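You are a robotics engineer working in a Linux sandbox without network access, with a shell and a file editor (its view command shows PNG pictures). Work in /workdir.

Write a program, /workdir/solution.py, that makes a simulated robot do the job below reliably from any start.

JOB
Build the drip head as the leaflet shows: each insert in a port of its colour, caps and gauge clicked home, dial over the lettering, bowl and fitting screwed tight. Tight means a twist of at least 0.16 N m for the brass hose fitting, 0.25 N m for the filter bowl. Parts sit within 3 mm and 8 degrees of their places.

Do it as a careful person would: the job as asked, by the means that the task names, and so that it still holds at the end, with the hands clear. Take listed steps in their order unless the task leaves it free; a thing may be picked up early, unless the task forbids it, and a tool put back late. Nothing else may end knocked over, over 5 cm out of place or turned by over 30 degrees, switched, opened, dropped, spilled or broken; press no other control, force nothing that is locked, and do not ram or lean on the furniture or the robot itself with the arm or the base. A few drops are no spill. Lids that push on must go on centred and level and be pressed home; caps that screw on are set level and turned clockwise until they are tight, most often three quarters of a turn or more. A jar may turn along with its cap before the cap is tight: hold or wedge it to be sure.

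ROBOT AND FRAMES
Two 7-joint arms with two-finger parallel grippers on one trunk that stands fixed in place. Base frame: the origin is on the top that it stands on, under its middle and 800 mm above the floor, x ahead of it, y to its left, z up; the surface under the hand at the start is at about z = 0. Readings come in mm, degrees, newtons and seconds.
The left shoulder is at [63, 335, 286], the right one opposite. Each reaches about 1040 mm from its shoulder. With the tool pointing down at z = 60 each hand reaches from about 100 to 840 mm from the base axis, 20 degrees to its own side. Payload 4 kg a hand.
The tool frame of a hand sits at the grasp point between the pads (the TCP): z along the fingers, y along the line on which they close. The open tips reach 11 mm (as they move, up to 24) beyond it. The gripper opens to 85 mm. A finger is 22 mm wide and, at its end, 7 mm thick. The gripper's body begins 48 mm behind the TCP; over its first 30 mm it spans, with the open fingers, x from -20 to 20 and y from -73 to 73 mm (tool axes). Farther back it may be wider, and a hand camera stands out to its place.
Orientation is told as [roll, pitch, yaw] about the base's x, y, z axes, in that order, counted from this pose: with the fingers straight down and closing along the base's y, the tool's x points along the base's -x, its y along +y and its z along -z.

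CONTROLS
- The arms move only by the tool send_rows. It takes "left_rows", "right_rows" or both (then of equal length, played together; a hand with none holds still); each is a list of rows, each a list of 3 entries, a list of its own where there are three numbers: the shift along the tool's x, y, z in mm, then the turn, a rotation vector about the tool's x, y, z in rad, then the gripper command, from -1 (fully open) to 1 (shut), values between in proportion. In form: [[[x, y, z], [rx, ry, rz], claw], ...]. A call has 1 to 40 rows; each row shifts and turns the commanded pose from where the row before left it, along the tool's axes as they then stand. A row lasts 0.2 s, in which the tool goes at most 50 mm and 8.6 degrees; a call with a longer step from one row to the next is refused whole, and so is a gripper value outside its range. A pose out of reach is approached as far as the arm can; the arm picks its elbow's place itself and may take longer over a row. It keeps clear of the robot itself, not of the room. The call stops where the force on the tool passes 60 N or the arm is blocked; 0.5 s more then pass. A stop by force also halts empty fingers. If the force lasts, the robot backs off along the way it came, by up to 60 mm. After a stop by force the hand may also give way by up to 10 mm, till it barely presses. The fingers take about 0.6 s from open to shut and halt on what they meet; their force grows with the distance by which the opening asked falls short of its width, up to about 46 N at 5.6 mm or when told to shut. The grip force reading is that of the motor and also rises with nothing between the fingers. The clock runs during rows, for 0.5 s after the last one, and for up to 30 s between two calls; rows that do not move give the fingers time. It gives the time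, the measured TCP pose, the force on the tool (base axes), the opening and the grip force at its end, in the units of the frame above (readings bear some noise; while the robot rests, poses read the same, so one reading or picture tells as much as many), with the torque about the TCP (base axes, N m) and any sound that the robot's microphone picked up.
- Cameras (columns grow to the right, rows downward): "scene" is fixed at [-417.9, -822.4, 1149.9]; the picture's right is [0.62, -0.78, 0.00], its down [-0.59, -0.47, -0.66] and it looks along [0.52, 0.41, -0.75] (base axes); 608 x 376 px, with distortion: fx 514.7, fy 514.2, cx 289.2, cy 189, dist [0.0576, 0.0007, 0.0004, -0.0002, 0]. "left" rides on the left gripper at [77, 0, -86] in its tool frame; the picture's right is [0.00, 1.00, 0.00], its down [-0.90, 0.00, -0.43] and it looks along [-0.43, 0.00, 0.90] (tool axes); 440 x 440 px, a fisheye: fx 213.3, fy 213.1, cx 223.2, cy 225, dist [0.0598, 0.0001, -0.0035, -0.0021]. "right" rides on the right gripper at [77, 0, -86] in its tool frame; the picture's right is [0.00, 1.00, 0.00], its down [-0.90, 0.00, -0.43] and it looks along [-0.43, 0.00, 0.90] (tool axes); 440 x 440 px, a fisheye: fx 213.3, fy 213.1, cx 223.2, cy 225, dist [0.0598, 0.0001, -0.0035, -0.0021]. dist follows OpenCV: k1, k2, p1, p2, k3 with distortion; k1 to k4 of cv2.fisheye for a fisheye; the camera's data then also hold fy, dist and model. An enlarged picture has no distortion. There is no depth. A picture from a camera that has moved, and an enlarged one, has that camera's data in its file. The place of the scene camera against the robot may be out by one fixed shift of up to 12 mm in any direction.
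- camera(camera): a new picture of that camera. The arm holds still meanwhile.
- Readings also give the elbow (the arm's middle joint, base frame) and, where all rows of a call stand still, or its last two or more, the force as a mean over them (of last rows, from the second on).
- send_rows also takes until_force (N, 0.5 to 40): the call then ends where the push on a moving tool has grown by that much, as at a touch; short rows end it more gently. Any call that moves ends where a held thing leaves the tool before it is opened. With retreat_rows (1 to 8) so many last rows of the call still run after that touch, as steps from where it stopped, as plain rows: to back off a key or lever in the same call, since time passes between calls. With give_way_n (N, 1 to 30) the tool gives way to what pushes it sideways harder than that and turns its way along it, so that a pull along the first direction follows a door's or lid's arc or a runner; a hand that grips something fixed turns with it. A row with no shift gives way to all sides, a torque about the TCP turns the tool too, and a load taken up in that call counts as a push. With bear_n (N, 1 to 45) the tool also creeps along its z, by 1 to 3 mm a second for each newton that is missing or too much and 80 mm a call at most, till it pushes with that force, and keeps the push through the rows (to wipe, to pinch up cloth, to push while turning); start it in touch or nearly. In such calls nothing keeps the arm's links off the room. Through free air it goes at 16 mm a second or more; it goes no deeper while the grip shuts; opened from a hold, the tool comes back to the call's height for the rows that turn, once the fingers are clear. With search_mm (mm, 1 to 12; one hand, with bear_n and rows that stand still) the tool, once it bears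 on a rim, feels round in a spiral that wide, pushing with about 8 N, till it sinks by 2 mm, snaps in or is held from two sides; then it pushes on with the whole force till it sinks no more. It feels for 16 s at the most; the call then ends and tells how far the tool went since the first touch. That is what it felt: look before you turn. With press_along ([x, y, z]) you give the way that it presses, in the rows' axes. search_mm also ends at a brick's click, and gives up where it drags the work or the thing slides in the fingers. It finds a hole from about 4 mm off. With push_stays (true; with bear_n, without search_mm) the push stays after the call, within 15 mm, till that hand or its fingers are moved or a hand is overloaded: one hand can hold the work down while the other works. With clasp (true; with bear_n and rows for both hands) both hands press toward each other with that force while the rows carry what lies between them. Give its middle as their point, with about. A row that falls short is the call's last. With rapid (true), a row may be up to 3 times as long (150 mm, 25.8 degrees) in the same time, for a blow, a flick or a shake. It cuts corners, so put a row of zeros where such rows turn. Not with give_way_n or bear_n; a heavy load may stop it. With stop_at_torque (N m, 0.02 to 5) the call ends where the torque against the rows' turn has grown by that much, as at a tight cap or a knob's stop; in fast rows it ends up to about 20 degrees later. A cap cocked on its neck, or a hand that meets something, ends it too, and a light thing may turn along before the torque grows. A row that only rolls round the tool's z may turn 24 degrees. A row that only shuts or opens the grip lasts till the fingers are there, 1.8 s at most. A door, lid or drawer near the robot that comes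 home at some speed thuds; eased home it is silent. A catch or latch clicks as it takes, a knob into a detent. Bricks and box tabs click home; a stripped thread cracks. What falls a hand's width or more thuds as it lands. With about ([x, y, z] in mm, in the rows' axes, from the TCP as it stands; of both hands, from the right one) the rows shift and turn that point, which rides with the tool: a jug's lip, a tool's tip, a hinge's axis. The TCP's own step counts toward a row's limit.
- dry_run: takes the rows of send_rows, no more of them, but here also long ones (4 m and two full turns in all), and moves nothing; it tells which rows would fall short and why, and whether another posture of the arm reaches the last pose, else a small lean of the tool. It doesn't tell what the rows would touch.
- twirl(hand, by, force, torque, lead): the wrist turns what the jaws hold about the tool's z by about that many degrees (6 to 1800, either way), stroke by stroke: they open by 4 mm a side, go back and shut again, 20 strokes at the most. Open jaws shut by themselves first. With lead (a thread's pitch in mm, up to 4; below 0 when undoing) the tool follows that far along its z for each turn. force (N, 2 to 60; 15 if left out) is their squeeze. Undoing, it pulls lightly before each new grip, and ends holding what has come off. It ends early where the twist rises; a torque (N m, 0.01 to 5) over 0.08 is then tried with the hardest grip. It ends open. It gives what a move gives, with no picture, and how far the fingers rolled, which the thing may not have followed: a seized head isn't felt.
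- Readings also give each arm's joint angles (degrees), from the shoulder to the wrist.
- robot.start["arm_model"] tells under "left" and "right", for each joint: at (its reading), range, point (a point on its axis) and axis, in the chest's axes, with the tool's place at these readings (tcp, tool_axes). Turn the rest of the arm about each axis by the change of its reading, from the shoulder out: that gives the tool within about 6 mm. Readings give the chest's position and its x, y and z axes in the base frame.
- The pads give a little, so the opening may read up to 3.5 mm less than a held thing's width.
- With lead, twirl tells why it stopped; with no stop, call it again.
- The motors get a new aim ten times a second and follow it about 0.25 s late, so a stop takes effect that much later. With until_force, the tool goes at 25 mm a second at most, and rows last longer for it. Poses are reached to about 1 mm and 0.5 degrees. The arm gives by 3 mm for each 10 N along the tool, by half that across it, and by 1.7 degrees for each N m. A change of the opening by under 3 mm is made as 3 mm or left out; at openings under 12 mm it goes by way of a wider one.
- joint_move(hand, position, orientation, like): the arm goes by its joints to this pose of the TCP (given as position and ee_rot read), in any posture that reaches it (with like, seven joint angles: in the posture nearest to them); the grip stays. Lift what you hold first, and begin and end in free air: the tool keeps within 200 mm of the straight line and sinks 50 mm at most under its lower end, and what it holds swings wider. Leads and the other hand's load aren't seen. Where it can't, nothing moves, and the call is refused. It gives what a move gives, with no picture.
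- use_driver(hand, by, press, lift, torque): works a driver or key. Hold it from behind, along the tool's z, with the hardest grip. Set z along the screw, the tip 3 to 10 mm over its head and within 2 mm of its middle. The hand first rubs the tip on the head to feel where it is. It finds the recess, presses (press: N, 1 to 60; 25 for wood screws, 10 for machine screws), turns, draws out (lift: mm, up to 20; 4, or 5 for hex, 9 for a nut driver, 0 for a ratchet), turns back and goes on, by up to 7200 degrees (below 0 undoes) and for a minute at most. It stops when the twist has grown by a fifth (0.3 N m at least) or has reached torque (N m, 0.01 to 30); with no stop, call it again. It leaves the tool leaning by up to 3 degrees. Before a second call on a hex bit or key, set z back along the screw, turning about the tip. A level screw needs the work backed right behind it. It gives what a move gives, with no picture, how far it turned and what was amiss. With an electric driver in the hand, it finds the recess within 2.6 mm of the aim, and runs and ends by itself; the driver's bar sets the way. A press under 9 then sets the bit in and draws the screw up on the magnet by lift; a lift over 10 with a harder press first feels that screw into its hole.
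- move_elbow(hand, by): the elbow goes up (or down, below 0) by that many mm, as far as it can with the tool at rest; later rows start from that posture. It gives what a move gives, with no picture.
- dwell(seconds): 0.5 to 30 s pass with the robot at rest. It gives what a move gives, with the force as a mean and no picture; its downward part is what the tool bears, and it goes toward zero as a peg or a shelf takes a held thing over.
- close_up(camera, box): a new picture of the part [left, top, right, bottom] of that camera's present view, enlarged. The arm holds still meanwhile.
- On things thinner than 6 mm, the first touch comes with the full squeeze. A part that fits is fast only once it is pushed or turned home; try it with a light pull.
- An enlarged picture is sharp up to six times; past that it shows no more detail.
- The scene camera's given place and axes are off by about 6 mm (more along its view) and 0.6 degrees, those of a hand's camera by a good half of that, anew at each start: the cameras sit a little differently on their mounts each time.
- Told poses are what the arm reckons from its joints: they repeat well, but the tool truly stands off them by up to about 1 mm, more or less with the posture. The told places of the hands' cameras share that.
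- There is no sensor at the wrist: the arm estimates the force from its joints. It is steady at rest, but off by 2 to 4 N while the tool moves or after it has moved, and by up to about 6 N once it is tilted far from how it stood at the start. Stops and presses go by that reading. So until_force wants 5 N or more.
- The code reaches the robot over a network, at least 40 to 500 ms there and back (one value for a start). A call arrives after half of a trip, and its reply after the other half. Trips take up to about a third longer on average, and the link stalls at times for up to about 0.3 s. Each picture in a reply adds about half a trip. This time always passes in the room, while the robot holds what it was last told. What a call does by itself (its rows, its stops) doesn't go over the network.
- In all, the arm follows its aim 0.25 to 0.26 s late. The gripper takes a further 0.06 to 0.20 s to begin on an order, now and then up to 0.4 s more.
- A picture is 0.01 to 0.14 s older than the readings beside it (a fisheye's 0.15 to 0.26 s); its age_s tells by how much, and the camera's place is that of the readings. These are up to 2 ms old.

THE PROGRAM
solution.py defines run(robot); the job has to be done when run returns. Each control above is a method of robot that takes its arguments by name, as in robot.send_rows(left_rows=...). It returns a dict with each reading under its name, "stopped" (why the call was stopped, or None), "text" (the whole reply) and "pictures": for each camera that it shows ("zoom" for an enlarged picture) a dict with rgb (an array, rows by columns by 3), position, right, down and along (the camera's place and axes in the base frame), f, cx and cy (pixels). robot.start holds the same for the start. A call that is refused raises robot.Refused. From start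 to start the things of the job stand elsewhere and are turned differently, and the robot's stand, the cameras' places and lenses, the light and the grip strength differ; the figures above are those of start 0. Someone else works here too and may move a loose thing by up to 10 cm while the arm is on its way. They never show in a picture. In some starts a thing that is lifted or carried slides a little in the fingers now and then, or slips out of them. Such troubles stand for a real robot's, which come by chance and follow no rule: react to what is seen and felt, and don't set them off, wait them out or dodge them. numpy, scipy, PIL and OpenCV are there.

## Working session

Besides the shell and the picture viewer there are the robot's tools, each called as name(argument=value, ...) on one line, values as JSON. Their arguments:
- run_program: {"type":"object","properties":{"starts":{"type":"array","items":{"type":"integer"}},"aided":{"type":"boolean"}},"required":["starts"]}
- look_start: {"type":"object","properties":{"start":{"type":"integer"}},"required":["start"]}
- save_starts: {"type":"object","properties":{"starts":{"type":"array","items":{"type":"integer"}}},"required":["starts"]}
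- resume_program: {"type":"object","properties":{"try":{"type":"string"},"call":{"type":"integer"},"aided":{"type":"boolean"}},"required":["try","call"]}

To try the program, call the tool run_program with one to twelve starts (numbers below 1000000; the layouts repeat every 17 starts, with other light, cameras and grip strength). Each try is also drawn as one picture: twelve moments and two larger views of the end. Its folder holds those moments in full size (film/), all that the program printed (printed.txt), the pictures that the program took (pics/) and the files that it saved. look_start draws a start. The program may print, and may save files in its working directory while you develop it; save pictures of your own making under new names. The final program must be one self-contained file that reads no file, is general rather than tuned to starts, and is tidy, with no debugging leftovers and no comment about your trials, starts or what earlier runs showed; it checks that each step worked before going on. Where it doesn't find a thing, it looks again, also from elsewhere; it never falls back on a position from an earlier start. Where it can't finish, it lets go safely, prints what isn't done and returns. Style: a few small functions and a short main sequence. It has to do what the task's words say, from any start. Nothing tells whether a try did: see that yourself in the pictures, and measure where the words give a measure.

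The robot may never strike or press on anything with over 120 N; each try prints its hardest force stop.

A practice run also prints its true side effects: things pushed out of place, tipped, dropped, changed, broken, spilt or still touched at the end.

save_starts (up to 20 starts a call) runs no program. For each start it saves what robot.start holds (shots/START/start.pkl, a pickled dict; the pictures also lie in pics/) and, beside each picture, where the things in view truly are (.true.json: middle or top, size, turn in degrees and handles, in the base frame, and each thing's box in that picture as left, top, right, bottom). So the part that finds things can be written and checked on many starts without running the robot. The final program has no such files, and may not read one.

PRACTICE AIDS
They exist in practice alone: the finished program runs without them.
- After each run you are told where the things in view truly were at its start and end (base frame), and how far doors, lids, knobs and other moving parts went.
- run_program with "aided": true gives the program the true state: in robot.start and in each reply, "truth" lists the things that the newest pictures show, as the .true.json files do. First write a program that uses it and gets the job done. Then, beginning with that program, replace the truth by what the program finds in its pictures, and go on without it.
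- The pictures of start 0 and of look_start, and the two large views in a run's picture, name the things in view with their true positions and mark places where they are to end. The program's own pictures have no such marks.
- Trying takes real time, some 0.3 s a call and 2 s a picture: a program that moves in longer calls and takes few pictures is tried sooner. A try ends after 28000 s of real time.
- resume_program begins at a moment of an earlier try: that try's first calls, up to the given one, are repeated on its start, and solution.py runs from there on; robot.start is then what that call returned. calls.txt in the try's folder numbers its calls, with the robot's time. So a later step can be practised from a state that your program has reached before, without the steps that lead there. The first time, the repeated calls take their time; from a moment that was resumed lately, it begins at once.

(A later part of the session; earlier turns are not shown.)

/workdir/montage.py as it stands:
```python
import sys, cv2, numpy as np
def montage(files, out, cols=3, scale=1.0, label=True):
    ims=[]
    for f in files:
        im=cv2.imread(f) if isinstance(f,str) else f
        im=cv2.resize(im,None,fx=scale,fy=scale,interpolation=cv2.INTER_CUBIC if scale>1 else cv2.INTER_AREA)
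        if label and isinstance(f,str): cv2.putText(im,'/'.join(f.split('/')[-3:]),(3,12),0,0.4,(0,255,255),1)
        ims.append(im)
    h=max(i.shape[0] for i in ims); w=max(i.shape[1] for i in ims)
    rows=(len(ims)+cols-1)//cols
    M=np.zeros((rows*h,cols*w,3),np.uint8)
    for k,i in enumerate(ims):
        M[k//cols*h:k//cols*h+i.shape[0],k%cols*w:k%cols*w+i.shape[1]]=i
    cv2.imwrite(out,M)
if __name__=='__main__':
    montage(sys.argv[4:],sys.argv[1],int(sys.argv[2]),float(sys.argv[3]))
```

```bash
cd /workdir && cat src/65_plan.py src/70_work.py src/80_main.py
```

```text
# ---------------------------------------------------------------- choosing how to move a part

HOVER = 70
HEADINGS = range(0, 360, 15)


class Hold:
    """The tool's pose in a part's frame, the width between the pads, and the room left on the way in."""

    def __init__(self, tool, width, room, cost):
        self.tool, self.width, self.room, self.cost = tool, width, room, cost

    def fits(self, kind):
        """Whether the tool is near enough to the part's axis to fit the part from this hold."""
        return abs(self.tool[2, 2]) > np.cos(np.radians(3 if kind in (FITTING, BOWL) else 43))


def holds(part, floors):
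    """The ways to take a part: across one of its bars, as deep as the floor allows."""
    if part.kind is SEAL:
        for yaw, lean in itertools.product(HEADINGS, (0, -7, 7)):
            yield Hold(tool_pose((0, 0, 0), yaw) @ turn(Y, lean) @ pose(-tip_reach(46) * Z), 26, 19, abs(lean) / 10)
        return
    for endwise, (frame, half, width) in enumerate(part.kind.bars):
        bar, tip = part.pose @ frame, tip_reach(width)
        line = carry(bar, np.arange(0.5 - half, half)[:, None] * Z)
        tips = lattice((-11, 11), np.outer((-1, 1), (width / 2, width / 2 + 14)).ravel(), [tip])
        offsets = lattice((0, -3, 3, -6, 6) if endwise else [0], [0], np.linspace(-half, half, 7))
        for heading, lean in itertools.product((0, 180) if endwise else HEADINGS, range(0, 360, 10)):
            centred = turn(Z, heading) @ turn(Y, lean) @ DOWN @ pose((10 - tip) * Z)
            if upright(bar @ centred):
                for tool in off_floor(bar @ np.array([pose(offset) for offset in offsets]) @ centred, tips, floors):
                    cost = looseness(carry(np.linalg.inv(tool), line) - tip * Z) + endwise
                    yield from (Hold(np.linalg.inv(part.pose) @ tool, width, room, cost) for room in (7, 3.5)
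                                if cost < np.inf and width + 2 * room < FULL_OPENING)


def off_floor(tools, tips, floors):
    """The tool poses, lifted along their pads till the finger tips clear the floor."""
    corners = carry(tools, tips)
    depths = ground(corners.reshape(-1, 3), floors).reshape(corners.shape) - corners
    up = Z - tools[0, :3, 1] * tools[0, 2, 1]
    return [pose(up / up[2] * max(0, depth + 1.5)) @ tool for tool, depth in zip(tools, depths[..., 2].max(1))]


def looseness(line):
    """How poor a hold is whose line of touch has these points, a millimetre apart, told from the tips."""
    x, _, depth = -line.T
    length = np.sum((abs(x) < 10.5) & (depth > 0.5))
    if length < 5 or depth[abs(x) < 20].max() > 38:
        return np.inf
    return max(0, 1 - length / 20, 5 - length / 2) + abs(x.mean()) / 20


def upright(tools):
    return (tools[..., 2, 2] < -0.45) & (abs(tools[..., 2, 1]) < 0.4)


def effort(hand, tools):
    """For each tool pose, how awkward it is for an arm; infinite where it is out of the question."""
    load = np.max([strain(hand.side, T) for T in (tools, tools @ pose(-HOVER * Z), raised(tools, 60))], axis=0)
    cost = 2 * load ** 2 + 2 * (1 + tools[:, 2, 2]) + 2 * abs(tools[:, 2, 1])
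    return np.where((load < 1) & upright(tools), cost, np.inf)


def clearance(tools, points, solids):
    """For each tool pose, the least gap between points on the hand and the solids."""
    points = carry(tools, points)
    return distance(points, nearby(solids, points.reshape(-1, 3)[::13], 50)).min(-1)


def risk(tools, width, room, obstacles, floors, own=()):
    """For each tool pose, how near the hand comes to things as it opens or shuts there and leaves."""
    opening = width + 2 * room
    fingers = np.vstack([finger_points(width), finger_points(opening), finger_points(opening) - 35 * Z])
    body = np.vstack([body_points(opening), body_points(opening)[::2] - HOVER * Z])
    near = np.minimum(clearance(tools, fingers, obstacles), clearance(tools, finger_points(opening), own))
    far = np.minimum(clearance(tools, body, obstacles + floors), clearance(raised(tools, 50), body[::2], obstacles))
    return np.where((near > 1) & (far > 3), 4 * np.exp(-near.clip(0) / 3) + 3 * np.exp(-far.clip(0) / 10), np.inf)


def placings(bench, hand, part, hold, goals, extras=0):
    """What it costs to let go of a part at each of the goals; only the easier ones are weighed."""
    tools = goals @ hold.tool
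    costs = effort(hand, tools) + extras
    easy = np.argsort(costs)[:min(np.isfinite(costs).sum(), 60)]
    risks = np.full(len(goals), np.inf)
    if len(easy):
        risks[easy] = risk(tools[easy], hold.width, hold.room, bench.obstacles(part), bench.floors)
    return costs + risks


def free_spots(bench, part, seat):
    """A few level places with room round them, from which the seat is easy to reach."""
    spots = ground(carry(bench.origin, lattice(np.arange(-180, 100, 15), np.arange(-450, 450, 15), [0])), bench.floors)
    level = np.all([ground(spots + p, bench.floors)[:, 2] == spots[:, 2] for p in circle(32, 0, 25)[0]], axis=0)
    spots = spots[level & (spots[:, 2] < 20)]
    room = distance(spots + 15 * Z, bench.obstacles(part) + placed(bench.origin, [RAILS]))
    tools = np.array([tool_pose(spot + 40 * Z, 180) for spot in [*spots, seat]])
    loads = [strain(hand.side, tools) for hand in bench.hands]
    load = np.min([np.maximum(each[:-1], each[-1]) for each in loads], axis=0)
    way = np.linalg.norm(spots - part.centre, axis=1) + np.linalg.norm(spots - seat, axis=1)
    return spots[peaks(spots, (room > 42) * (200 + np.minimum(room, 80) - 40 * load.clip(0, 2) - way / 15), 5, 70)]


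def prospects(bench, part, rest, goals, seats):
    """For each pose in which a part can be laid down, what it then costs to bring it upright."""
    ways, costs = {}, np.full(len(goals), np.inf)
    for hold in sorted(holds(Part(part.kind, rest), [TABLE]), key=lambda hold: hold.cost):
        if upright(hold.tool) and abs((rest @ hold.tool)[2, 1]) < 0.1 and (part.kind is not GAUGE or hold.fits(GAUGE)):
            ways.setdefault(tuple(hold.tool[:3, :3].round(1).ravel()), hold)
    for hand, hold in itertools.product(bench.hands, ways.values()):
        then = placings(bench, hand, part, hold, seats).min() if part.kind is GAUGE else 0
        costs = np.minimum(costs, placings(bench, hand, part, hold, goals, then))
    return costs


def destinations(bench, part, seat):
    """Where a part may go next, with what that costs later: its seat, onto its foot, onto its side."""
    kind, place = part.kind, bench.manifold @ seat.pose
    turns = np.array([turn(Z, heading) @ end for heading in HEADINGS for end in kind.ends])
    seats = place @ (turns[:1] if kind is GAUGE else turns)
    if kind is seat.kind:
        yield "seat", seats, 0
    spots = [pose(spot) for spot in free_spots(bench, part, place[:3, 3])]
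    if spots and kind is not GAUGE:
        yield "stand", np.concatenate([spot @ turns for spot in spots]), 5 + 4 * part.moves
    for roll in (0, 180) if kind is GAUGE else () if part.stands else (0,):
        rest = kind.lying(0) @ turn(Z, roll)
        goals = np.array([spot @ turn(Z, heading) @ rest for spot in spots for heading in HEADINGS])
        if spots:
            yield "lay", goals, 9 + 5 * part.moves + np.minimum(prospects(bench, part, rest, goals, seats), 15)


class Move:
    """One hand's way to take a part, and the poses in which it can let go of it, the best first."""

    def __init__(self, hand, hold, purpose, goals, costs):
        self.hand, self.hold, self.purpose, self.cost = hand, hold, purpose, costs.min()
        self.goals = goals[np.argsort(costs)[:np.isfinite(costs).sum()]]


def pickings(bench, part):
    """The hands and holds with which a part can be taken, the cheapest first."""
    options, found = list(holds(part, bench.floors)), []
    for width, room in {(hold.width, hold.room) for hold in options}:
        alike = [hold for hold in options if (hold.width, hold.room) == (width, room)]
        tools = part.pose @ np.array([hold.tool for hold in alike])
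        costs = risk(tools, width, room, bench.obstacles(part), bench.floors, part.solids) + [hold.cost for hold in alike]
        for hand in bench.hands:
            totals = costs + effort(hand, tools) + 0.3 * (np.linalg.norm(hand.aim[:3, 3] - part.centre) > 400)
            for T in hand.failures:
                totals += 3 * (np.linalg.norm(tools - T, axis=1) < (0.6, 0.6, 0.4, 40)).all(1)
            found += [(total, hand, hold) for total, hold in zip(totals, alike) if total < np.inf]
    return sorted(found, key=lambda option: option[0])


def plan(bench, part, seat):
    """The moves that bring a part nearer to its seat, the best first."""
    picks, moves = pickings(bench, part), []
    marks = [(0, 0, 0), (0, 0, 30), (30 * (part.kind is GAUGE), 0, 0)]
    for purpose, goals, extras in destinations(bench, part, seat):
        known = {}
        for cost, hand, hold in picks:
            if len(moves) > 20 and cost + np.min(extras) > min(move.cost for move in moves):
                break
            if purpose != "seat" or hold.fits(part.kind):
                key = hand, *np.round(carry(np.linalg.inv(hold.tool), marks).ravel() / 2)
                if key not in known:
                    known[key] = placings(bench, hand, part, hold, goals, extras)
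                if known[key].min() < np.inf:
                    moves.append(Move(hand, hold, purpose, goals, cost + known[key]))
        if len(moves) > 20 and min(move.cost for move in moves) < np.min(extras) + 5:
            break
    return sorted(moves, key=lambda move: move.cost)


# ---------------------------------------------------------------- moving parts

# The heights of a part's foot: clear of its seat, at rest on it, and home.
DEPTHS = {SEAL: (88.5, 88.5, 49), STRAINER: (63.5, 49, 49), FITTING: (77, 57, 52), SCREEN: (84.4, 67.6, 67.6),
          BOWL: (117.6, 60.2, 54.5), CAP: (77, 50, 49), GAUGE: (65.4, 50, 48.3),
          **dict.fromkeys(INSERTS.values(), (63.2, 49, 49))}


class Seat:
    """Where on the manifold a part belongs."""

    def __init__(self, kind, place):
        self.kind, self.place = kind, place
        self.clear, self.rest, self.home = DEPTHS[kind]
        self.pose = pose(place + self.rest * Z)


def inspect(bench, hand, part):
    """Looks at a part from close by and corrects its pose; tells how far out that was."""
    view = hand.look(part.corners(22))
    screens = nearby(bench.screens(part), np.linspace(part.centre, view.camera[:3, 3], 8), 60)
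    turns = (0, -10, 10) if part.stands or len(part.kind.ends) == 2 else (0, -10, 10, 180)
    seen = fit_resting(part.kind, part.pose, [view], screens, 8, turns)
    if seen.score < 0.4:
        raise Trouble(f"the {part.kind.name} is not where it was seen")
    error = np.linalg.norm(seen.corners(0) - part.corners(0), axis=1).max()
    part.pose, part.score = seen.pose, seen.score
    return error


def reach_for(bench, part, moves):
    """Brings an open hand over a part, for the best of the moves that an arm can make."""
    tried = []
    for move in moves:
        hand, tool = move.hand, part.pose @ move.hold.tool
        if len(tried) < 12 and not any(h is hand and np.allclose(T[:3, :3], tool[:3, :3], atol=0.2) for h, T in tried):
            tried.append((hand, tool))
            hand.asked = move.hold.width + 2 * move.hold.room
            if bench.travel(hand, tool @ pose(-HOVER * Z), [tool, raised(tool, 60)]):
                return move
    raise Trouble(f"neither hand gets at the {part.kind.name}")


def approach(bench, part, seat):
    """Chooses a move, and chooses again as long as a close look finds the part otherwise than thought."""
    for allowed in (3, 4, 6, 8):
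        move = reach_for(bench, part, plan(bench, part, seat))
        if inspect(bench, move.hand, part) < allowed:
            return move
    raise Trouble(f"the {part.kind.name} does not keep its place")


def take(move, part):
    """Grips a part and lifts it; notes how it lies in the hand."""
    hand, hold = move.hand, move.hold
    tool = part.pose @ hold.tool
    hand.failures.append(tool)
    hand.settle(tool @ pose(-45 * Z))
    hand.feel(45 * tool[:3, 2])
    miss = carry(np.linalg.inv(tool), hand.pose[:3, 3][None])[0]
    if abs(miss[2]) > 3 or abs(hand.grip(hold.width - 6) - hold.width) > 4:
        let_go(move)
        raise Trouble(f"the fingers did not close on the {part.kind.name}")
    move.source, move.grasp = hand.aim, np.linalg.inv(hold.tool @ pose(miss * (1, 0, 1)))
    hand.load = Part(part.kind, move.grasp).corners(0)
    hand.move(raised(hand.aim, 20), raised(hand.aim, 60), step=15)


def let_go(move):
    hand = move.hand
    hand.load = np.zeros((0, 3))
    hand.grip(move.hold.width + 2 * move.hold.room)
    hand.move(hand.aim @ pose(-20 * Z), hand.aim @ pose(-HOVER * Z), step=15)


def bring(bench, move, part, height):
    """Carries the held part to a place over the best goal that the arm can reach."""
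    for goal in move.goals[:20]:
        tool = goal @ move.hold.tool
        if bench.travel(move.hand, raised(tool, height), [tool, tool @ pose(-HOVER * Z)], part):
            return goal
    raise Trouble(f"the {move.hand.side} arm cannot bring the {part.kind.name} where it has to go")


def check_grasp(move, part, also=np.zeros((0, 3))):
    """Looks at the held part, which may have slid, and at some points near it."""
    hand = move.hand
    held = Part(part.kind, hand.pose @ move.grasp)
    view = hand.look(np.vstack([held.corners(12), also]))
    if abs(hand.read("opening") - move.hold.width) > 4:
        raise Trouble(f"the {part.kind.name} is no longer held as it was")
    if part.kind is not SEAL:
        seen = fit_held(part.kind, held.pose, view, [])
        if seen.score > 0.3:
            move.grasp = np.linalg.inv(hand.pose) @ seen.pose
    return view


def put_down(bench, move, part):
    """Sets the held part down on the bench."""
    hand = move.hand
    goal = bring(bench, move, part, 30)
    check_grasp(move, part)
    hand.settle(raised(goal @ np.linalg.inv(move.grasp), 8))
    hand.feel(-16 * Z, 5)
    part.pose = pose((hand.pose @ move.grasp - goal)[:3, 3] * (1, 1, 0)) @ goal
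    part.moves += 1
    let_go(move)


def insert(bench, move, part, seat):
    """Lowers the held part into its seat and lets go of it."""
    hand, clear = move.hand, seat.clear - seat.rest
    goal = bring(bench, move, part, clear + 14)
    goal = np.linalg.inv(bench.manifold) @ goal
    for attempt in range(3):
        view = check_grasp(move, part, carry(bench.manifold, seat.place + lattice((-28, 28), (-28, 28), [55])))
        bench.refit(view, seat.place, Part(part.kind, hand.pose @ move.grasp).solids)
        tool = bench.manifold @ goal @ np.linalg.inv(move.grasp)
        hand.settle(raised(tool, clear + 4 * (clear > 0)))
        if part.kind is SEAL:
            return let_go(move)
        hand.feel(-(clear + 9) * Z, 6)
        if hand.pose[2, 3] - tool[2, 3] > 4 and attempt:
            hand.send([hand.aim] * 3, bear_n=8, search_mm=4, press_along=(-hand.aim[2, :3]).tolist())
        if hand.pose[2, 3] - tool[2, 3] < 4:
            return let_go(move)
        hand.move(raised(tool, clear + 14), step=10)
    raise Trouble(f"the {part.kind.name} does not go into its seat")


def is_seated(bench, seat, views):
    """Whether the views show a part at rest in the seat."""
    screens = nearby(bench.screens(), carry(bench.manifold, [seat.place + 90 * Z]), 100)
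    heights = np.linspace(49, 67.6, 7) if seat.kind is SEAL else [seat.rest]
    return max(likeness(seat.kind, bench.manifold @ pose(seat.place + z * Z), views, screens) for z in heights) > 0.3


def recover(bench, move, part):
    """Puts back a part that is still held, and looks for it anew."""
    place = part.centre
    if move and len(move.hand.load):
        hand = move.hand
        place = hand.pose[:3, 3]
        if hand.grip(hand.asked) > hand.asked + 2.5:
            hand.move(raised(hand.aim, 25), step=10)
            if bench.travel(hand, raised(move.source, 30), but=part):
                place = part.centre
            hand.feel(-hand.pose[2, 3] * Z)
        let_go(move)
    bench.loose.remove(part)
    bench.doubted.append(part)
    bench.search(place)


def deliver(bench, seat):
    """Brings a part to its seat, by way of the bench if it has to be turned or freed first."""
    for _ in range(12):
        part, move = bench.choose(seat.kind), None
        try:
            move = approach(bench, part, seat)
            take(move, part)
            if move.purpose != "seat":
                put_down(bench, move, part)
                move.hand.failures.pop()
                continue
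            insert(bench, move, part, seat)
            if not is_seated(bench, seat, [move.hand.look(Part(seat.kind, bench.manifold @ seat.pose).corners(25))]):
                raise Trouble(f"the {seat.kind.name} is not to be seen in its seat")
            bench.loose.remove(part)
            return
        except Trouble as trouble:
            print(f"Trying again: {trouble}.")
            recover(bench, move, part)
    raise Trouble(f"the {seat.kind.name} could not be brought to its seat")


# ---------------------------------------------------------------- making parts fast

def stand_over(bench, seat, tips, opening, leans):
    """Brings a hand's finger tips to a place over a seat, from which they can go down to a height."""
    spot = carry(bench.manifold, [seat.place + tips * Z])[0]
    tools = np.array([tool_pose(spot, yaw) @ turn(Y, lean) @ pose((-8 * np.sign(lean), 0, -tip_reach(opening)))
                      for yaw in HEADINGS for lean in leans])
    risks = risk(tools, opening, 2, bench.obstacles(), bench.floors).clip(0, 20)
    options = [(cost + 2 * (np.linalg.norm(hand.aim[:3, 3] - spot) > 200)
                + np.linalg.norm(hand.aim[:3, :3] - tool[:3, :3]) / 5, hand, tool)
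               for hand in bench.hands for cost, tool in zip(effort(hand, tools) + risks, tools) if cost < np.inf]
    for _, hand, tool in sorted(options, key=lambda option: option[0])[:30]:
        hand.asked = opening
        if bench.travel(hand, raised(tool, 45), [raised(tool, -3)]):
            return hand, tool
    raise Trouble(f"neither hand gets over the {seat.kind.name}")


def press(bench, seat, opening):
    """Presses a part home with the finger tips."""
    hand, tool = stand_over(bench, seat, seat.home + (33 if seat.kind is CAP else seat.kind.height), opening, (0, -8, 8))
    hand.settle(raised(tool, 22 if seat.kind is SEAL else 8))
    unloaded, clicked = hand.read("force"), False
    for _ in range(20):
        force = hand.read("force") - unloaded
        if clicked or force[2] > 49 or hand.pose[2, 3] < tool[2, 3] - 4:
            break
        hand.send([pose(force * (0.1, 0.1, 0) - (5 if force[2] < 42 else 3) * Z) @ hand.aim], touching=True)
        clicked = "snap" in hand.reply.get("heard", "")
    short = hand.pose[2, 3] - tool[2, 3]
    hand.move(raised(tool, 10), raised(tool, 50), step=10)
    return abs(short) < 2 if seat.kind is SEAL else clicked


def screw(bench, seat, torque):
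    """Turns a part clockwise till it is tight."""
    kind = seat.kind
    hand, tool = stand_over(bench, seat, seat.rest + (40 if kind is BOWL else 12), 2 * kind.radius + 12, [0])
    hand.settle(raised(tool, 30))
    hand.feel(-30 * Z)
    for _ in range(4):
        reply = hand.note(hand.robot.twirl(hand=hand.side, by=720, force=30, torque=torque, lead=3))
        hand.aim = hand.pose
        if "rose to the torque" in reply["text"]:
            break
    hand.asked = 2 * kind.radius + 12
    hand.move(raised(hand.aim, 20), raised(hand.aim, 70), step=15)
    return "rose to the torque" in reply["text"]


def fit(bench, kind, place, fasten=None, *how):
    """Fits one part and makes it fast."""
    seat = Seat(kind, place)
    deliver(bench, seat)
    if fasten and not any(fasten(bench, seat, *how) for _ in range(3)):
        raise Trouble(f"the {kind.name} is not fast")
    bench.fitted.append(Part(kind, pose(place + seat.home * Z)))


def run(robot):
    bench = Bench(robot)
    try:
        bench.find_manifold()
        poses = [bench.calibrate(hand) for hand in bench.hands[::-1]]
        bench.lay_out(poses[0])
        colours = port_colours(bench.manifold, bench.survey())
        fit(bench, SEAL, BOSS, press, 42)
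        fit(bench, STRAINER, INLET)
        fit(bench, FITTING, INLET, screw, 0.28)
        fit(bench, SCREEN, BOSS)
        fit(bench, BOWL, BOSS, screw, 0.4)
        for port, colour in zip(PORTS, colours):
            fit(bench, INSERTS[colour], port)
        for port in PORTS:
            fit(bench, CAP, port, press, 10)
        fit(bench, GAUGE, SOCKET, press, 0)
    except Trouble as trouble:
        print(f"Not done: {trouble}.")
    for hand in bench.hands:
        bench.park(hand)
```

```bash
cd /workdir && cat exp/dbg.py ed.py sh.py; ls runs; cat runs/029_start0/log.txt | cut -c1-220 | head -150
```

```text
# ---- development tracing
import pickle, time, sys
np.set_printoptions(suppress=True, precision=1, linewidth=200)
NAMES={'red flow insert':'red insert','green flow insert':'green insert','blue flow insert':'blue insert','inlet strainer':'strainer','orange seal':'seal','filter screen':'screen','barbed cap':'cap','brass hose fitting':'fitting','filter bowl':'bowl','pressure gauge':'gauge'}
G=dict(n=0,calls=0,pics=0,t0=time.time(),truth=[],clock=0,views=[])
def log(*a):
    with open('log.txt','a') as f: _print(f"[{G['calls']} {G['clock']:.0f}s {time.time()-G['t0']:.0f}r]",*a,file=f)
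import builtins
_print=builtins.print
def print(*a): log('>>>',*a); _print(*a)
class Pk(pickle.Pickler):
    def persistent_id(s,o): return ('k',o.name) if isinstance(o,Kind) else ('r',0) if isinstance(o,Spy) else ('c',o.__name__) if isinstance(o,type) and o.__name__ in ('Bench','Hand','Part') else None
class Un(pickle.Unpickler):
    def persistent_load(s,p): return [k for k in KINDS if k.name==p[1]][0] if p[0]=='k' else G['robot'] if p[0]=='r' else globals()[p[1]]
def save(b): Pk(open(f"state{G.get('step',0):02d}.pkl",'wb')).dump((G['calls'],G.get('step',0),G['colours'],b.__dict__))
def terr(kind,T):
    c=carry(T,[kind.height/2*Z])[0]
    L=[(np.linalg.norm(c-t['centre']),t) for t in G['truth'] if NAMES.get(t['name'])==kind.name]
    if not L: return ''
    d,t=min(L,key=lambda x:x[0]); return f"err {c-t['centre']} tilt {t.get('tilt')}"
def shot(tag,view,items):
    im=view.rgb[:,:,::-1].astype(np.uint8).copy()
    for shape,T,col in items:
        for u in view.pixels(view.trace(shape,T,2.0,[])[0]): cv2.circle(im,(int(round(u[0])),int(round(u[1]))),0,col,-1)
    G['n']+=1; cv2.putText(im,f"{G['n']} {tag}",(3,14),0,0.5,(0,255,255),1); cv2.imwrite(f"d{G['n']:03d}.jpg",im,[1,92]); return f"#{G['n']}"
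def tl(T): return f"t{angle(T[:3,2],-Z):.0f}{'u' if T[2,0]>0.05 else 'd' if T[2,0]<-0.05 else ''}y{tilt_and_yaw(T)[1]:.0f}"
def wrap(owner,name):
    def deco(f):
        orig=getattr(owner,name) if owner else globals()[name]
        g=lambda *a,**k: f(orig,*a,**k)
        setattr(owner,name,g) if owner else globals().__setitem__(name,g)
    return deco
class Spy:
    def __init__(s,r): s.r=r; s.start=r.start; s.Refused=r.Refused; G['truth']=r.start.get('truth',[])
    def __getattr__(s,n):
        def f(**k):
            r=getattr(s.r,n)(**k); G['calls']+=1
            G['truth']=r.get('truth') or G['truth']; G['clock']=r.get('clock',G['clock'])
            if n=='twirl' or 'search_mm' in k: log('   ',n,r['stopped'],{a:b for a,b in r.items() if not a.startswith(('left','right','chest','clock','text','pictures','truth','stopped'))},[r[x] for x in r if x.endswith('_position') and (k.get('hand','?') in x or x[:-9]+'_rows' in k)])
            elif r.get('heard') or r.get('stopped') and 'changed by' not in r['stopped']: log('    !',r.get('heard'),r.get('stopped'))
            if n=='dry_run' and 'fall short' in r['text']: G['dry']=G.get('dry',0)+1; G['why']=r['text']
            return r
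        return f
@wrap(Hand,'look')
def _(o,h,p):
    G['view']=o(h,p); return G['view']
@wrap(Bench,'detect')
def _(o,b,views,*a):
    old=list(b.loose); o(b,views,*a)
    for p in b.loose:
        if p not in old: log('  found',p.kind.name,p.centre,'|' if p.stands else '_',f'{p.score:.2f}',terr(p.kind,p.pose))
    if len(views)<=4:
        for v in views: shot('search',v,[(p.kind.shape,p.pose,(0,0,255)) for p in b.loose])
@wrap(None,'reach_for')
def _(o,b,part,moves):
    G['dry']=0
    try: m=o(b,part,moves)
    except Trouble: log('  noway',len(moves),G['dry'],G.get('why','')[:300]); raise
    log(f"{part.kind.name} {part.centre} {m.purpose} {m.hand.side} cost {m.cost:.1f} (#{moves.index(m)}, dry {G['dry']}) {tl(part.pose@m.hold.tool)} > {tl(m.goals[0]@m.hold.tool)} w{m.hold.width} r{m.hold.room}"); return m
@wrap(None,'fit_resting')
def _(o,*a):
    G['seen']=o(*a); return G['seen']
@wrap(None,'inspect')
def _(o,b,h,part):
    old=part.pose; e=-1
    try: e=o(b,h,part); return e
    finally: log(f"  inspect {G['seen'].score:.2f} moved {e:.1f}",terr(part.kind,G['seen'].pose),shot('inspect',G['view'],[(part.kind.shape,G['seen'].pose,(0,0,255))]))
@wrap(None,'fit_held')
def _(o,kind,T,view,scr):
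    p=o(kind,T,view,scr); h=view.hand.pose; c=[kind.middle*Z]
    log(f"  held {p.score:.2f} slid {(carry(p.pose,c)-carry(T,c))[0]@h[:3,:3]} rot {rotvec(p.pose@np.linalg.inv(T))@h[:3,:3]} op {view.hand.read('opening')}",terr(kind,p.pose),shot('held',view,[(kind.shape,p.pose,(0,0,255))])); return p
@wrap(Bench,'refit')
def _(o,b,view,place,scr):
    old=b.manifold
    try: o(b,view,place,scr)
    finally: log(f"  refit {match(MANIFOLD,b.manifold,view,scr):.2f} by {(carry(b.manifold,[place])-carry(old,[place]))[0]} at {carry(b.manifold,[place])[0]} yaw {rotvec(b.manifold)[2]:.2f}",shot('refit',view,[(MANIFOLD,b.manifold,(0,255,255))]))
@wrap(Hand,'feel')
def _(o,h,shift,*a):
    p=h.pose[:3,3]; r=o(h,shift,*a); log(f"  feel {r} went {(h.pose[:3,3]-p)@unit(shift):.1f}/{np.linalg.norm(shift):.0f} side {h.pose[:3,3]-p-unit(shift)*((h.pose[:3,3]-p)@unit(shift))} F {h.read('force')}"); return r
@wrap(None,'is_seated')
def _(o,b,seat,views):
    sc=[]; ol=likeness
    globals()['likeness']=lambda *a:(sc.append(ol(*a)),sc[-1])[1]
    r=o(b,seat,views); globals()['likeness']=ol
    T=b.manifold@seat.pose; log('  seated',r,np.array(sc)*100,terr(seat.kind,T),shot('seated',views[0],[(seat.kind.shape,T,(0,0,255))])); return r
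@wrap(None,'press')
def _(o,b,seat,*a):
    tr=[]; os=Hand.send
    def send(h,*a,**k):
        r=os(h,*a,**k)
        if k.get('touching'): tr.append(f"{h.pose[2,3]-tip_reach(h.asked):.1f}:{h.read('force')[2]:.0f}"); G['F']=h.read('force'); G['tl']=h.side+tl(h.pose)
        return r
    Hand.send=send
    try: r=o(b,seat,*a)
    finally: Hand.send=os
    log('  press',r,G['tl'],' '.join(tr),G['F'],terr(seat.kind,b.manifold@pose(seat.place+seat.home*Z))); return r
@wrap(None,'screw')
def _(o,b,seat,*a):
    r=o(b,seat,*a); log('  screw',r,terr(seat.kind,b.manifold@pose(seat.place+seat.home*Z))); return r
@wrap(None,'port_colours')
def _(o,*a):
    if not RESUME: G['colours']=o(*a); log(G['colours'])
    return G['colours']
@wrap(None,'fit')
def _(o,b,kind,place,*a):
    if G.get('step',0)==0 and not RESUME: save(b); log('SAVED 0')
    G['step']=G.get('step',0)+1
    if G['step']>G.get('skip',0) and (not ONLY or G['step'] in ONLY):
        o(b,kind,place,*a); save(b); log('DONE',G['step'],kind.name)
@wrap(None,'run')
def _(o,robot):
    G['robot']=Spy(robot)
    if RESUME:
        G['calls'],G['skip'],G['colours'],d=Un(open(RESUME,'rb')).load(); survey=Bench.survey
        Bench.__init__=lambda b,r: b.__dict__.update(d)
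        Bench.find_manifold=Bench.calibrate=Bench.lay_out=lambda *a: None
        Bench.survey=lambda b: survey(b) if G.get('step') else None
    try: o(G['robot'])
    finally: log('end')
def sub(f,a,b):
    f=[x for x in __import__('glob').glob('/workdir/src/*')+__import__('glob').glob('/workdir/exp/*') if f in x][0]
    s=open(f).read(); assert s.count(a)==1,(f,a,s.count(a)); open(f,'w').write(s.replace(a,b))
import sys,glob
from montage import montage
d=glob.glob(f'/workdir/runs/{sys.argv[1]}*')[0]
fs=[f'{d}/d{int(n):03d}.jpg' for n in sys.argv[2:]]
montage(fs,'/workdir/v/a.png',min(3,len(fs)) if len(fs)!=4 else 2,1.0,False)
002_start7
003_start7
004_start7
005_start7
006_start0
006_start1
006_start2
006_start3
006_start4
006_start5
006_start6
006_start7
006_start8
007_start7
008_start9
009_start3
010_start3
011_start2
012_start6
013_start6
014_start0
015_start0
016_start0
017_start0
018_start0
019_start0
020_start0
021_start0
022_start6
023_start6
024_start6
025_start0
025_start1
025_start2
025_start3
025_start4
025_start5
025_start7
025_start8
026_start10
026_start9
027_start9
028_start0
029_start0
029_start9
[101 153s 168r]   found green insert [ 378.4 -538.6    7. ] _ 0.85 err [-0.6  1.4 -0. ] tilt 90
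[101 153s 168r]   found red insert [ 248.1 -427.1   27. ] | 0.83 err [-0.9 -0.1  0. ] tilt 0
[101 153s 168r]   found blue insert [ 287.4 -467.7   27. ] | 0.81 err [-0.6  1.3 -0. ] tilt 0
[101 153s 168r]   found seal [301.  145.2  24. ] | 0.80 err [3.  0.2 0. ] tilt 0
[101 153s 168r]   found green insert [ 190. -523.   14.] | 0.77 err [-0.  1. -0.] tilt 0
[101 153s 168r]   found red insert [ 212.8 -479.1   27. ] | 0.74 err [-0.2  0.9  0. ] tilt 0
[101 153s 168r]   found blue insert [ 400.1 -366.8   27. ] | 0.74 err [ 0.1  1.2 -0. ] tilt 0
[101 153s 168r]   found bowl [376.2 148.3  50. ] | 0.68 
[101 153s 168r]   found fitting [180.9 211.5  16.7] _ 0.47 err [ 1.5  1.7 -0.2] tilt 90
[101 153s 168r]   found screen [202.9 -17.   38. ] | 0.69 err [-0.1  1.   0. ] tilt 0
[101 153s 168r]   found cap [ 158.8 -463.1   14. ] _ 0.68 err [ 0.5  0.8 -0.9] tilt 87
[101 153s 168r]   found cap [ 204.7 -241.7   29.5] | 0.64 err [-0.3  1.3 -0.5] tilt 0
[101 153s 168r]   found cap [ 257.3 -377.7   27. ] _ 0.64 err [-0.2  1.4  0. ] tilt 90
[101 153s 168r]   found cap [ 134.  -514.7   14. ] _ 0.62 err [-0.1  1.3  0. ] tilt 90
[101 153s 168r]   found cap [ 177.8 -568.3   14. ] _ 0.61 err [ 0.6  0.6 -0. ] tilt 90
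[101 153s 168r]   found gauge [363.6  67.7  62. ] | 0.60 
[101 153s 168r]   found cap [ 101.9 -424.5   13.9] _ 0.55 err [ 0.3  1.3 -0. ] tilt 90
[101 153s 168r]   found strainer [243.7  94.6  27. ] | 0.69 err [-0.3  1.6 -0. ] tilt 0
[101 153s 168r] ['green', 'red', 'blue', 'blue', 'green', 'red']
[101 153s 168r] SAVED 0
[104 194s 194r] seal [301.  145.2  24. ] seat left cost 1.8 (#0, dry 0) t0y0 > t0y45 w26 r19
[105 194s 195r]   inspect 0.87 moved 2.5 err [ 0.5 -0.4  0. ] tilt 0 #1
[107 199s 199r]   feel False went 45.4/45 side [0.2 0.  0. ] F [ 0.6 -1.7  1.1]
[112 206s 214r]   refit 0.76 by [ 0.1 -1.4 -0. ] at [298.1 -83.6  -0. ] yaw -0.46 #2
[118 214s 224r]   seated True [47.2 52.3 63.1 74.  82.6 81.7 51.1] err [ 0.1  0.4 25.5] tilt 6 #3
[133 231s 260r]     ! None stopped in row 5 (left hand): the held thing left the tool; the commanded pose is now the measured one
[134 233s 262r]   press True leftt0y45 71.2:2 67.8:4 65.7:10 60.3:9 55.7:7 55.3:16 55.2:25 55.1:35 55.0:44 54.7:49 54.6:54 [-0.9  7.2 54.4] err [ 0.1  0.4 -0. ] tilt 0
[134 233s 262r] DONE 1 seal
[136 240s 269r] strainer [243.7  94.6  27. ] seat left cost 2.8 (#0, dry 0) t0y120 > t0y-105 w16 r7
[137 240s 269r]   inspect 0.78 moved 2.1 err [ 0.1 -0.5 -0. ] tilt 0 #4
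[140 246s 273r]   feel False went 45.3/45 side [0.2 0.1 0. ] F [-1.1 -1.5  1.2]
[145 255s 286r]   held 0.71 slid [-0.5  0.2 -1. ] rot [-0.2 -0.8 -0. ] op 15.6 err [ 0.3 -0.3  0.9] tilt 0 #5
[145 255s 286r]   refit 0.75 by [-0.4  0.   0. ] at [298.3 -13.6  -0. ] yaw -1.03 #6
[149 261s 294r]   feel True went 17.4/24 side [0.3 0.8 0. ] F [0.6 0.  3.5]
[152 264s 297r]   seated True [73.4] err [ 0.3 -0.6 -0. ] tilt 0 #7
[152 264s 297r] DONE 2 strainer
[157 282s 311r] fitting [180.9 211.5  16.7] stand right cost 9.3 (#0, dry 0) t30dy17 > t60uy-75 w33.4 r7
[158 282s 311r]   inspect 0.70 moved 3.5 err [-0.9 -0.  -0.3] tilt 90 #8
[160 286s 315r] fitting [178.5 210.   16.6] stand right cost 9.1 (#0, dry 0) t30dy18 > t60uy-30 w33.4 r7
[161 286s 316r]   inspect 0.67 moved 0.6 err [-0.5  0.2 -0.5] tilt 90 #9
[165 294s 323r]   feel True went 41.9/45 side [-0.6  0.5 -0.3] F [-0.2 -1.7  2.1]
[170 302s 335r]   held 0.69 slid [-0.2  0.6  0.5] rot [-0.3 -0.2  0.1] op 34.0 err [ 0.3  1.  -0.1] tilt 0 #10
[174 307s 341r]   feel True went 8.4/16 side [-0.5 -0.3  0. ] F [ 0.  -0.2  0.1]
[178 318s 351r] fitting [147.7 171.8  16. ] seat right cost 0.8 (#0, dry 0) t0y180 > t0y-61 w33.4 r7
[179 318s 351r]   inspect 0.69 moved 0.6 err [ 0.1  0.9 -0.1] tilt 0 #11
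[183 325s 356r]   feel False went 45.5/45 side [ 0.1 -0.4 -0. ] F [ 0.4 -0.8  1.9]
[188 333s 367r]   held 0.62 slid [0.2 0.3 0.8] rot [-0.1  0.5 -0. ] op 34.0 err [ 0.7  0.  -0.8] tilt 0 #12
[188 333s 367r]   refit 0.63 by [-0.1  1.9  0. ] at [298.2 -11.7  -0. ] yaw -0.91 #13
[192 339s 376r]   feel True went 27.3/29 side [-0.2 -0.9  0. ] F [ 0.  -1.7  1.5]
[195 342s 380r]   seated True [61.1] err [0.2 1.3 2. ] tilt 0 #14
[199 349s 385r]   feel False went 30.4/30 side [-0.2  0.2  0. ] F [-0.2 -2.7  0.4]
[200 400s 493r]     twirl None {'fingers rolled': 720.0, 'strokes': 5} [[298.9, -13.0, 86.9]]
[201 443s 582r]     twirl the twist at the wrist rose to the torque asked for {'fingers rolled': 354.0, 'strokes': 5} [[298.1, -12.8, 84.8]]
[202 445s 584r]   screw True err [-0.8  1.3  3. ] tilt 0
[202 445s 584r] DONE 3 fitting
[204 452s 590r] screen [202.9 -17.   38. ] seat right cost 0.5 (#0, dry 0) t0y-0 > t0y89 w26.9 r7
[205 452s 590r]   inspect 0.82 moved 0.3 err [-0.2  0.8  0.1] tilt 0 #15
[207 457s 594r]   feel False went 45.3/45 side [-0.1 -0.1  0. ] F [ 1.  -1.1  0.9]
[213 471s 615r]   held 0.75 slid [-0.  -0.4 -4.1] rot [ 0.  -0.1  0. ] op 26.0 err [ 0.6 -0.   0.2] tilt 0 #16
[213 471s 615r]   refit 0.62 by [0. 0. 0.] at [297.  -81.7  -0. ] yaw -0.91 #17
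[213 471s 615r] >>> Trying again: the manifold is not where it was.
[219 487s 639r]   feel True went 33.8/98 side [0.1 0.  0. ] F [ 1.2 -0.3  1.6]
[234 509s 660r]   found screen [203.2 -16.5  38. ] | 0.69 err [0.2 0.5 0. ] tilt 0
[236 516s 665r] screen [203.2 -16.5  38. ] seat right cost 0.6 (#0, dry 0) t0y150 > t0y-91 w26.9 r7
[237 516s 666r]   inspect 0.77 moved 0.6 err [0.7 0.2 0.2] tilt 0 #22
[239 521s 669r]   feel False went 44.4/45 side [-0.4  0.4 -0. ] F [-0.3 -1.7  3. ]
[244 529s 682r]   held 0.75 slid [0.7 0.4 0.3] rot [-0.1  0.6  0. ] op 26.0 err [-0.2  1.2 -0.5] tilt 0 #23
[244 529s 682r]   refit 0.73 by [ 2.5 -0.4  0. ] at [299.6 -82.    0. ] yaw -0.42 #24
[247 534s 689r]   feel True went 22.4/26 side [ 0.2 -0.1  0. ] F [ 1.1 -1.8  1.7]
[250 538s 693r]   seated True [82.6] err [0.6 1.  0.6] tilt 0 #25
[250 538s 693r] DONE 4 screen
[252 544s 698r] bowl [376.2 148.3  50. ] seat right cost 0.5 (#0, dry 0) t0y-0 > t0y-150 w53.3 r7
[253 544s 698r]   inspect 0.58 moved 4.4  #26
[255 548s 702r] bowl [372.7 150.9  50.2] seat right cost 0.5 (#0, dry 0) t0y-0 > t0y-150 w53.3 r7
[256 548s 703r]   inspect 0.58 moved 0.3  #27
[260 555s 708r]   feel False went 45.2/45 side [ 0.1 -0.4  0. ] F [ 0.  -0.5  1.8]
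[265 565s 723r]   held 0.36 slid [ 0.9 -0.  -0.4] rot [ 0.1  0.7 -0. ] op 54.0  #28
[265 565s 723r]   refit 0.68 by [-0.8 -0.1  0. ] at [298.8 -82.1   0. ] yaw -0.18 #29
[269 573s 733r]   feel True went 60.6/66 side [0.2 0.3 0. ] F [1.  0.3 1. ]
[272 576s 736r]   seated True [59.2]  #30
[277 584s 742r]   feel False went 30.7/30 side [0.4 0.3 0. ] F [ 0.7 -2.2 -0.2]
[278 636s 843r]     twirl None {'fingers rolled': 720.0, 'strokes': 5} [[297.3, -83.0, 113.5]]
[279 676s 936r]     twirl the twist at the wrist rose to the torque asked for {'fingers rolled': 351.0, 'strokes': 4} [[297.2, -83.1, 110.6]]
[280 678s 938r]   screw True 
[280 678s 938r] DONE 5 bowl
[282 687s 946r] green insert [ 378.4 -538.6    7. ] seat right cost 7.1 (#0, dry 0) t50uy-90 > t40dy120 w14 r7
[283 687s 947r]   inspect 0.86 moved 1.3 err [ 0.1  0.3 -0. ] tilt 90 #31
[287 694s 952r]   feel False went 44.9/45 side [ 0.1 -0.2 -0.3] F [ 0.8 -0.3  1. ]
[292 705s 967r]   held 0.66 slid [-0.1 -0.5 -0.4] rot [ 0.4 -0.2 -0. ] op 13.6 err [-0.1 -0.   0.3] tilt 2 #32
[292 705s 967r]   refit -0.03 by [0. 0. 0.] at [ 273.1 -305.8    0. ] yaw -0.18 #33
[292 705s 967r] >>> Trying again: the manifold is not where it was.
[297 718s 985r]   feel True went 29.6/55 side [ 0.3 -0.5  0. ] F [0.8 0.  0.9]
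[311 740s 1006r]   found green insert [ 380.1 -539.     7. ] _ 0.56 err [ 1.1  1.  -0. ] tilt 90
[313 748s 1015r] green insert [ 190. -523.   14.] stand right cost 7.4 (#0, dry 0) t30dy45 > t30dy-105 w14 r7
[314 748s 1015r]   inspect 0.79 moved 0.8 err [-0.2  0.2  0. ] tilt 0 #37
[317 754s 1020r]   feel False went 44.5/45 side [ 0.8 -0.1  0.3] F [ 0.4 -1.3  2.9]
[323 767s 1038r]   held 0.75 slid [-0.3 -0.3  0.5] rot [ 0.2 -0.4 -0. ] op 14.0 err [-0.1 -0.1 -0.5] tilt 0 #38
[325 771s 1042r]   feel True went 8.4/16 side [1.  1.2 0. ] F [ 1.6 -0.2  2.1]
[331 789s 1059r] green insert [ 118.9 -202.1   14. ] seat left cost 3.3 (#0, dry 0) t0y135 > t0y-135 w14 r7
[332 789s 1060r]   inspect 0.79 moved 0.3 err [ 0.2 -0.2 -0. ] tilt 0 #39
[336 796s 1065r]   feel False went 45.3/45 side [-0.3  0.9  0. ] F [-0.9 -1.2  2.6]
[359 800s 1085r] >>> Trying again: the left arm cannot bring the green insert where it has to go.
[364 814s 1095r]   feel True went 29.5/72 side [-0.2  0.   0. ] F [ 0.  -1.2  1.7]
[382 851s 1130r]   found green insert [ 119.2 -201.    14. ] | 0.52 err [0.2 1.  0. ] tilt 0
[386 859s 1139r] green insert [ 380.1 -539.     7. ] seat right cost 8.2 (#2, dry 2) t50uy92 > t40dy120 w14 r7
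[387 859s 1140r]   inspect 0.77 moved 0.8 err [ 0.6  1.4 -0. ] tilt 90 #44
[391 866s 1145r]   feel False went 46.2/45 side [ 0.2  0.  -0. ] F [-0.5  0.3  1.6]
[396 874s 1157r]   held 0.69 slid [ 0.2 -0.3  2.1] rot [ 0.2  0.3 -0.1] op 13.6 err [-0.4  0.8  0.4] tilt 179 #45
[396 874s 1157r]   refit 0.01 by [0. 0. 0.] at [ 273.1 -305.8    0. ] yaw -0.18 #46
[396 874s 1157r] >>> Trying again: the manifold is not where it was.
[401 884s 1170r]   feel True went 30.3/55 side [ 0.3 -0.6  0. ] F [ 1.1 -1.1  2.3]
[417 915s 1200r]   found green insert [ 379.5 -539.1    7. ] _ 0.53 err [ 0.5  0.9 -0. ] tilt 90
[424 934s 1220r] green insert [ 119.2 -201.    14. ] seat left cost 3.5 (#10, dry 2) t10dy-45 > t10dy15 w14 r7
[425 934s 1221r]   inspect 0.81 moved 1.2 err [ 0.4 -0.3 -0. ] tilt 0 #51
[428 940s 1225r]   feel False went 45.8/45 side [ 0.5 -0.2  0.1] F [-0.6 -0.9  2.8]
[430 944s 1231r] >>> Trying again: the left arm cannot bring the green insert where it has to go.
[435 953s 1243r]   feel True went 29.9/71 side [-0.1  0.   0. ] F [-0.6  0.1  3.1]
[454 993s 1278r]   found green insert [ 119.1 -200.4   14. ] | 0.49 err [0.1 0.6 0. ] tilt 0
[461 1009s 1292r] green insert [ 379.5 -539.1    7. ] seat left cost 8.3 (#2, dry 3) t50uy92 > t40dy-120 w14 r7
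[462 1009s 1293r]   inspect 0.60 moved 1.6 err [-0.2  1.9 -0. ] tilt 90 #56
[466 1016s 1298r]   feel False went 45.6/45 side [ 0.1  0.2 -0.3] F [-0.4 -1.7  1.5]
[471 1025s 1311r]   held 0.68 slid [ 0.4 -0.   2.6] rot [ 0.   0.6 -0. ] op 13.6 err [-0.4 -1.1  0.4] tilt 177 #57
[471 1025s 1311r]   refit -0.09 by [0. 0. 0.] at [ 273.1 -305.8    0. ] yaw -0.18 #58
[471 1025s 1311r] >>> Trying again: the manifold is not where it was.
[476 1037s 1327r]   feel True went 30.4/55 side [0.8 0.1 0. ] F [-2.2 -1.1  4.7]
[493 1073s 1358r]   found green insert [ 379.9 -539.1    7. ] _ 0.51 err [-0.1  0.9 -0. ] tilt 90
[497 1090s 1373r] green insert [ 119.1 -200.4   14. ] seat left cost 3.3 (#0, dry 0) t0y-150 > t0y-135 w14 r7
[498 1090s 1374r]   inspect 0.75 moved 1.6 err [ 0.4 -1.  -0. ] tilt 0 #63
[502 1097s 1380r]   feel False went 44.2/45 side [ 0.  -0.4 -0. ] F [-1.3 -1.5  1.6]
[507 1103s 1389r]   held 0.60 slid [-0.5  0.3 -0.2] rot [-0.2 -0.9 -0. ] op 14.0 err [ 0.9 -0.9  0.1] tilt 2 #64
[507 1103s 1389r]   refit -0.02 by [0. 0. 0.] at [ 273.1 -305.8    0. ] yaw -0.18 #65
[507 1103s 1389r] >>> Trying again: the manifold is not where it was.
[512 1112s 1400r]   feel True went 30.6/72 side [ 0.6 -0.9  0. ] F [ 1.3 -1.6  1.8]
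[530 1149s 1433r]   found green insert [ 119.4 -200.9   14. ] | 0.45 err [ 0.4  1.1 -0. ] tilt 0
[534 1158s 1442r] green insert [ 379.9 -539.1    7. ] stand right cost 9.2 (#4, dry 2) t30dy94 > t60uy-75 w14 r7
[535 1158s 1443r]   inspect 0.73 moved 1.3 err [ 0.1 -0.1 -0. ] tilt 90 #70
[538 1164s 1447r]   feel False went 45.9/45 side [-0.4  0.   0. ] F [-0.6 -1.5  0.4]
[543 1174s 1460r]   held 0.71 slid [0.1 0.4 0.5] rot [-0.3  0.5 -0. ] op 13.6 err [ 0.3  0.4 -0.9] tilt 1 #71
[546 1178s 1466r]   feel True went 8.2/16 side [-0.3  0.1  0. ] F [0.5 0.3 1.1]
[550 1189s 1476r] green insert [ 372.9 -548.5   14. ] seat right cost 3.5 (#0, dry 0) t10dy-75 > t10dy180 w14 r7
[551 1189s 1477r]   inspect 0.78 moved 1.0 err [ 0.4  1.3 -0. ] tilt 0 #72
[555 1196s 1482r]   feel False went 44.2/45 side [0.2 0.  0. ] F [ 1.  -2.2  0.9]
[560 1204s 1492r]   held 0.60 slid [-0.4 -0.4 -0.5] rot [ 0.3 -0.7 -0. ] op 14.0 err [1.2 0.3 0.8] tilt 0 #73
[560 1204s 1492r]   refit 0.07 by [0. 0. 0.] at [ 273.1 -305.8    0. ] yaw -0.18 #74
[560 1204s 1492r] >>> Trying again: the manifold is not where it was.
[565 1214s 1505r]   feel True went 29.6/72 side [-0.2  0.4  0. ] F [ 0.  -1.5  2.5]
[581 1243s 1532r]   found green insert [ 373.1 -548.1   14. ] | 0.46 err [ 0.1  0.9 -0. ] tilt 0
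[587 1267s 1552r] green insert [ 119.4 -200.9   14. ] seat left cost 3.6 (#0, dry 0) t0y0 > t0y45 w14 r7
[588 1267s 1553r]   inspect 0.75 moved 1.9 err [ 0.3 -0.8 -0. ] tilt 0 #79
[590 1272s 1556r]   feel False went 45.4/45 side [-0.1 -0.1 -0. ] F [ 0.2 -1.4  3.8]
```

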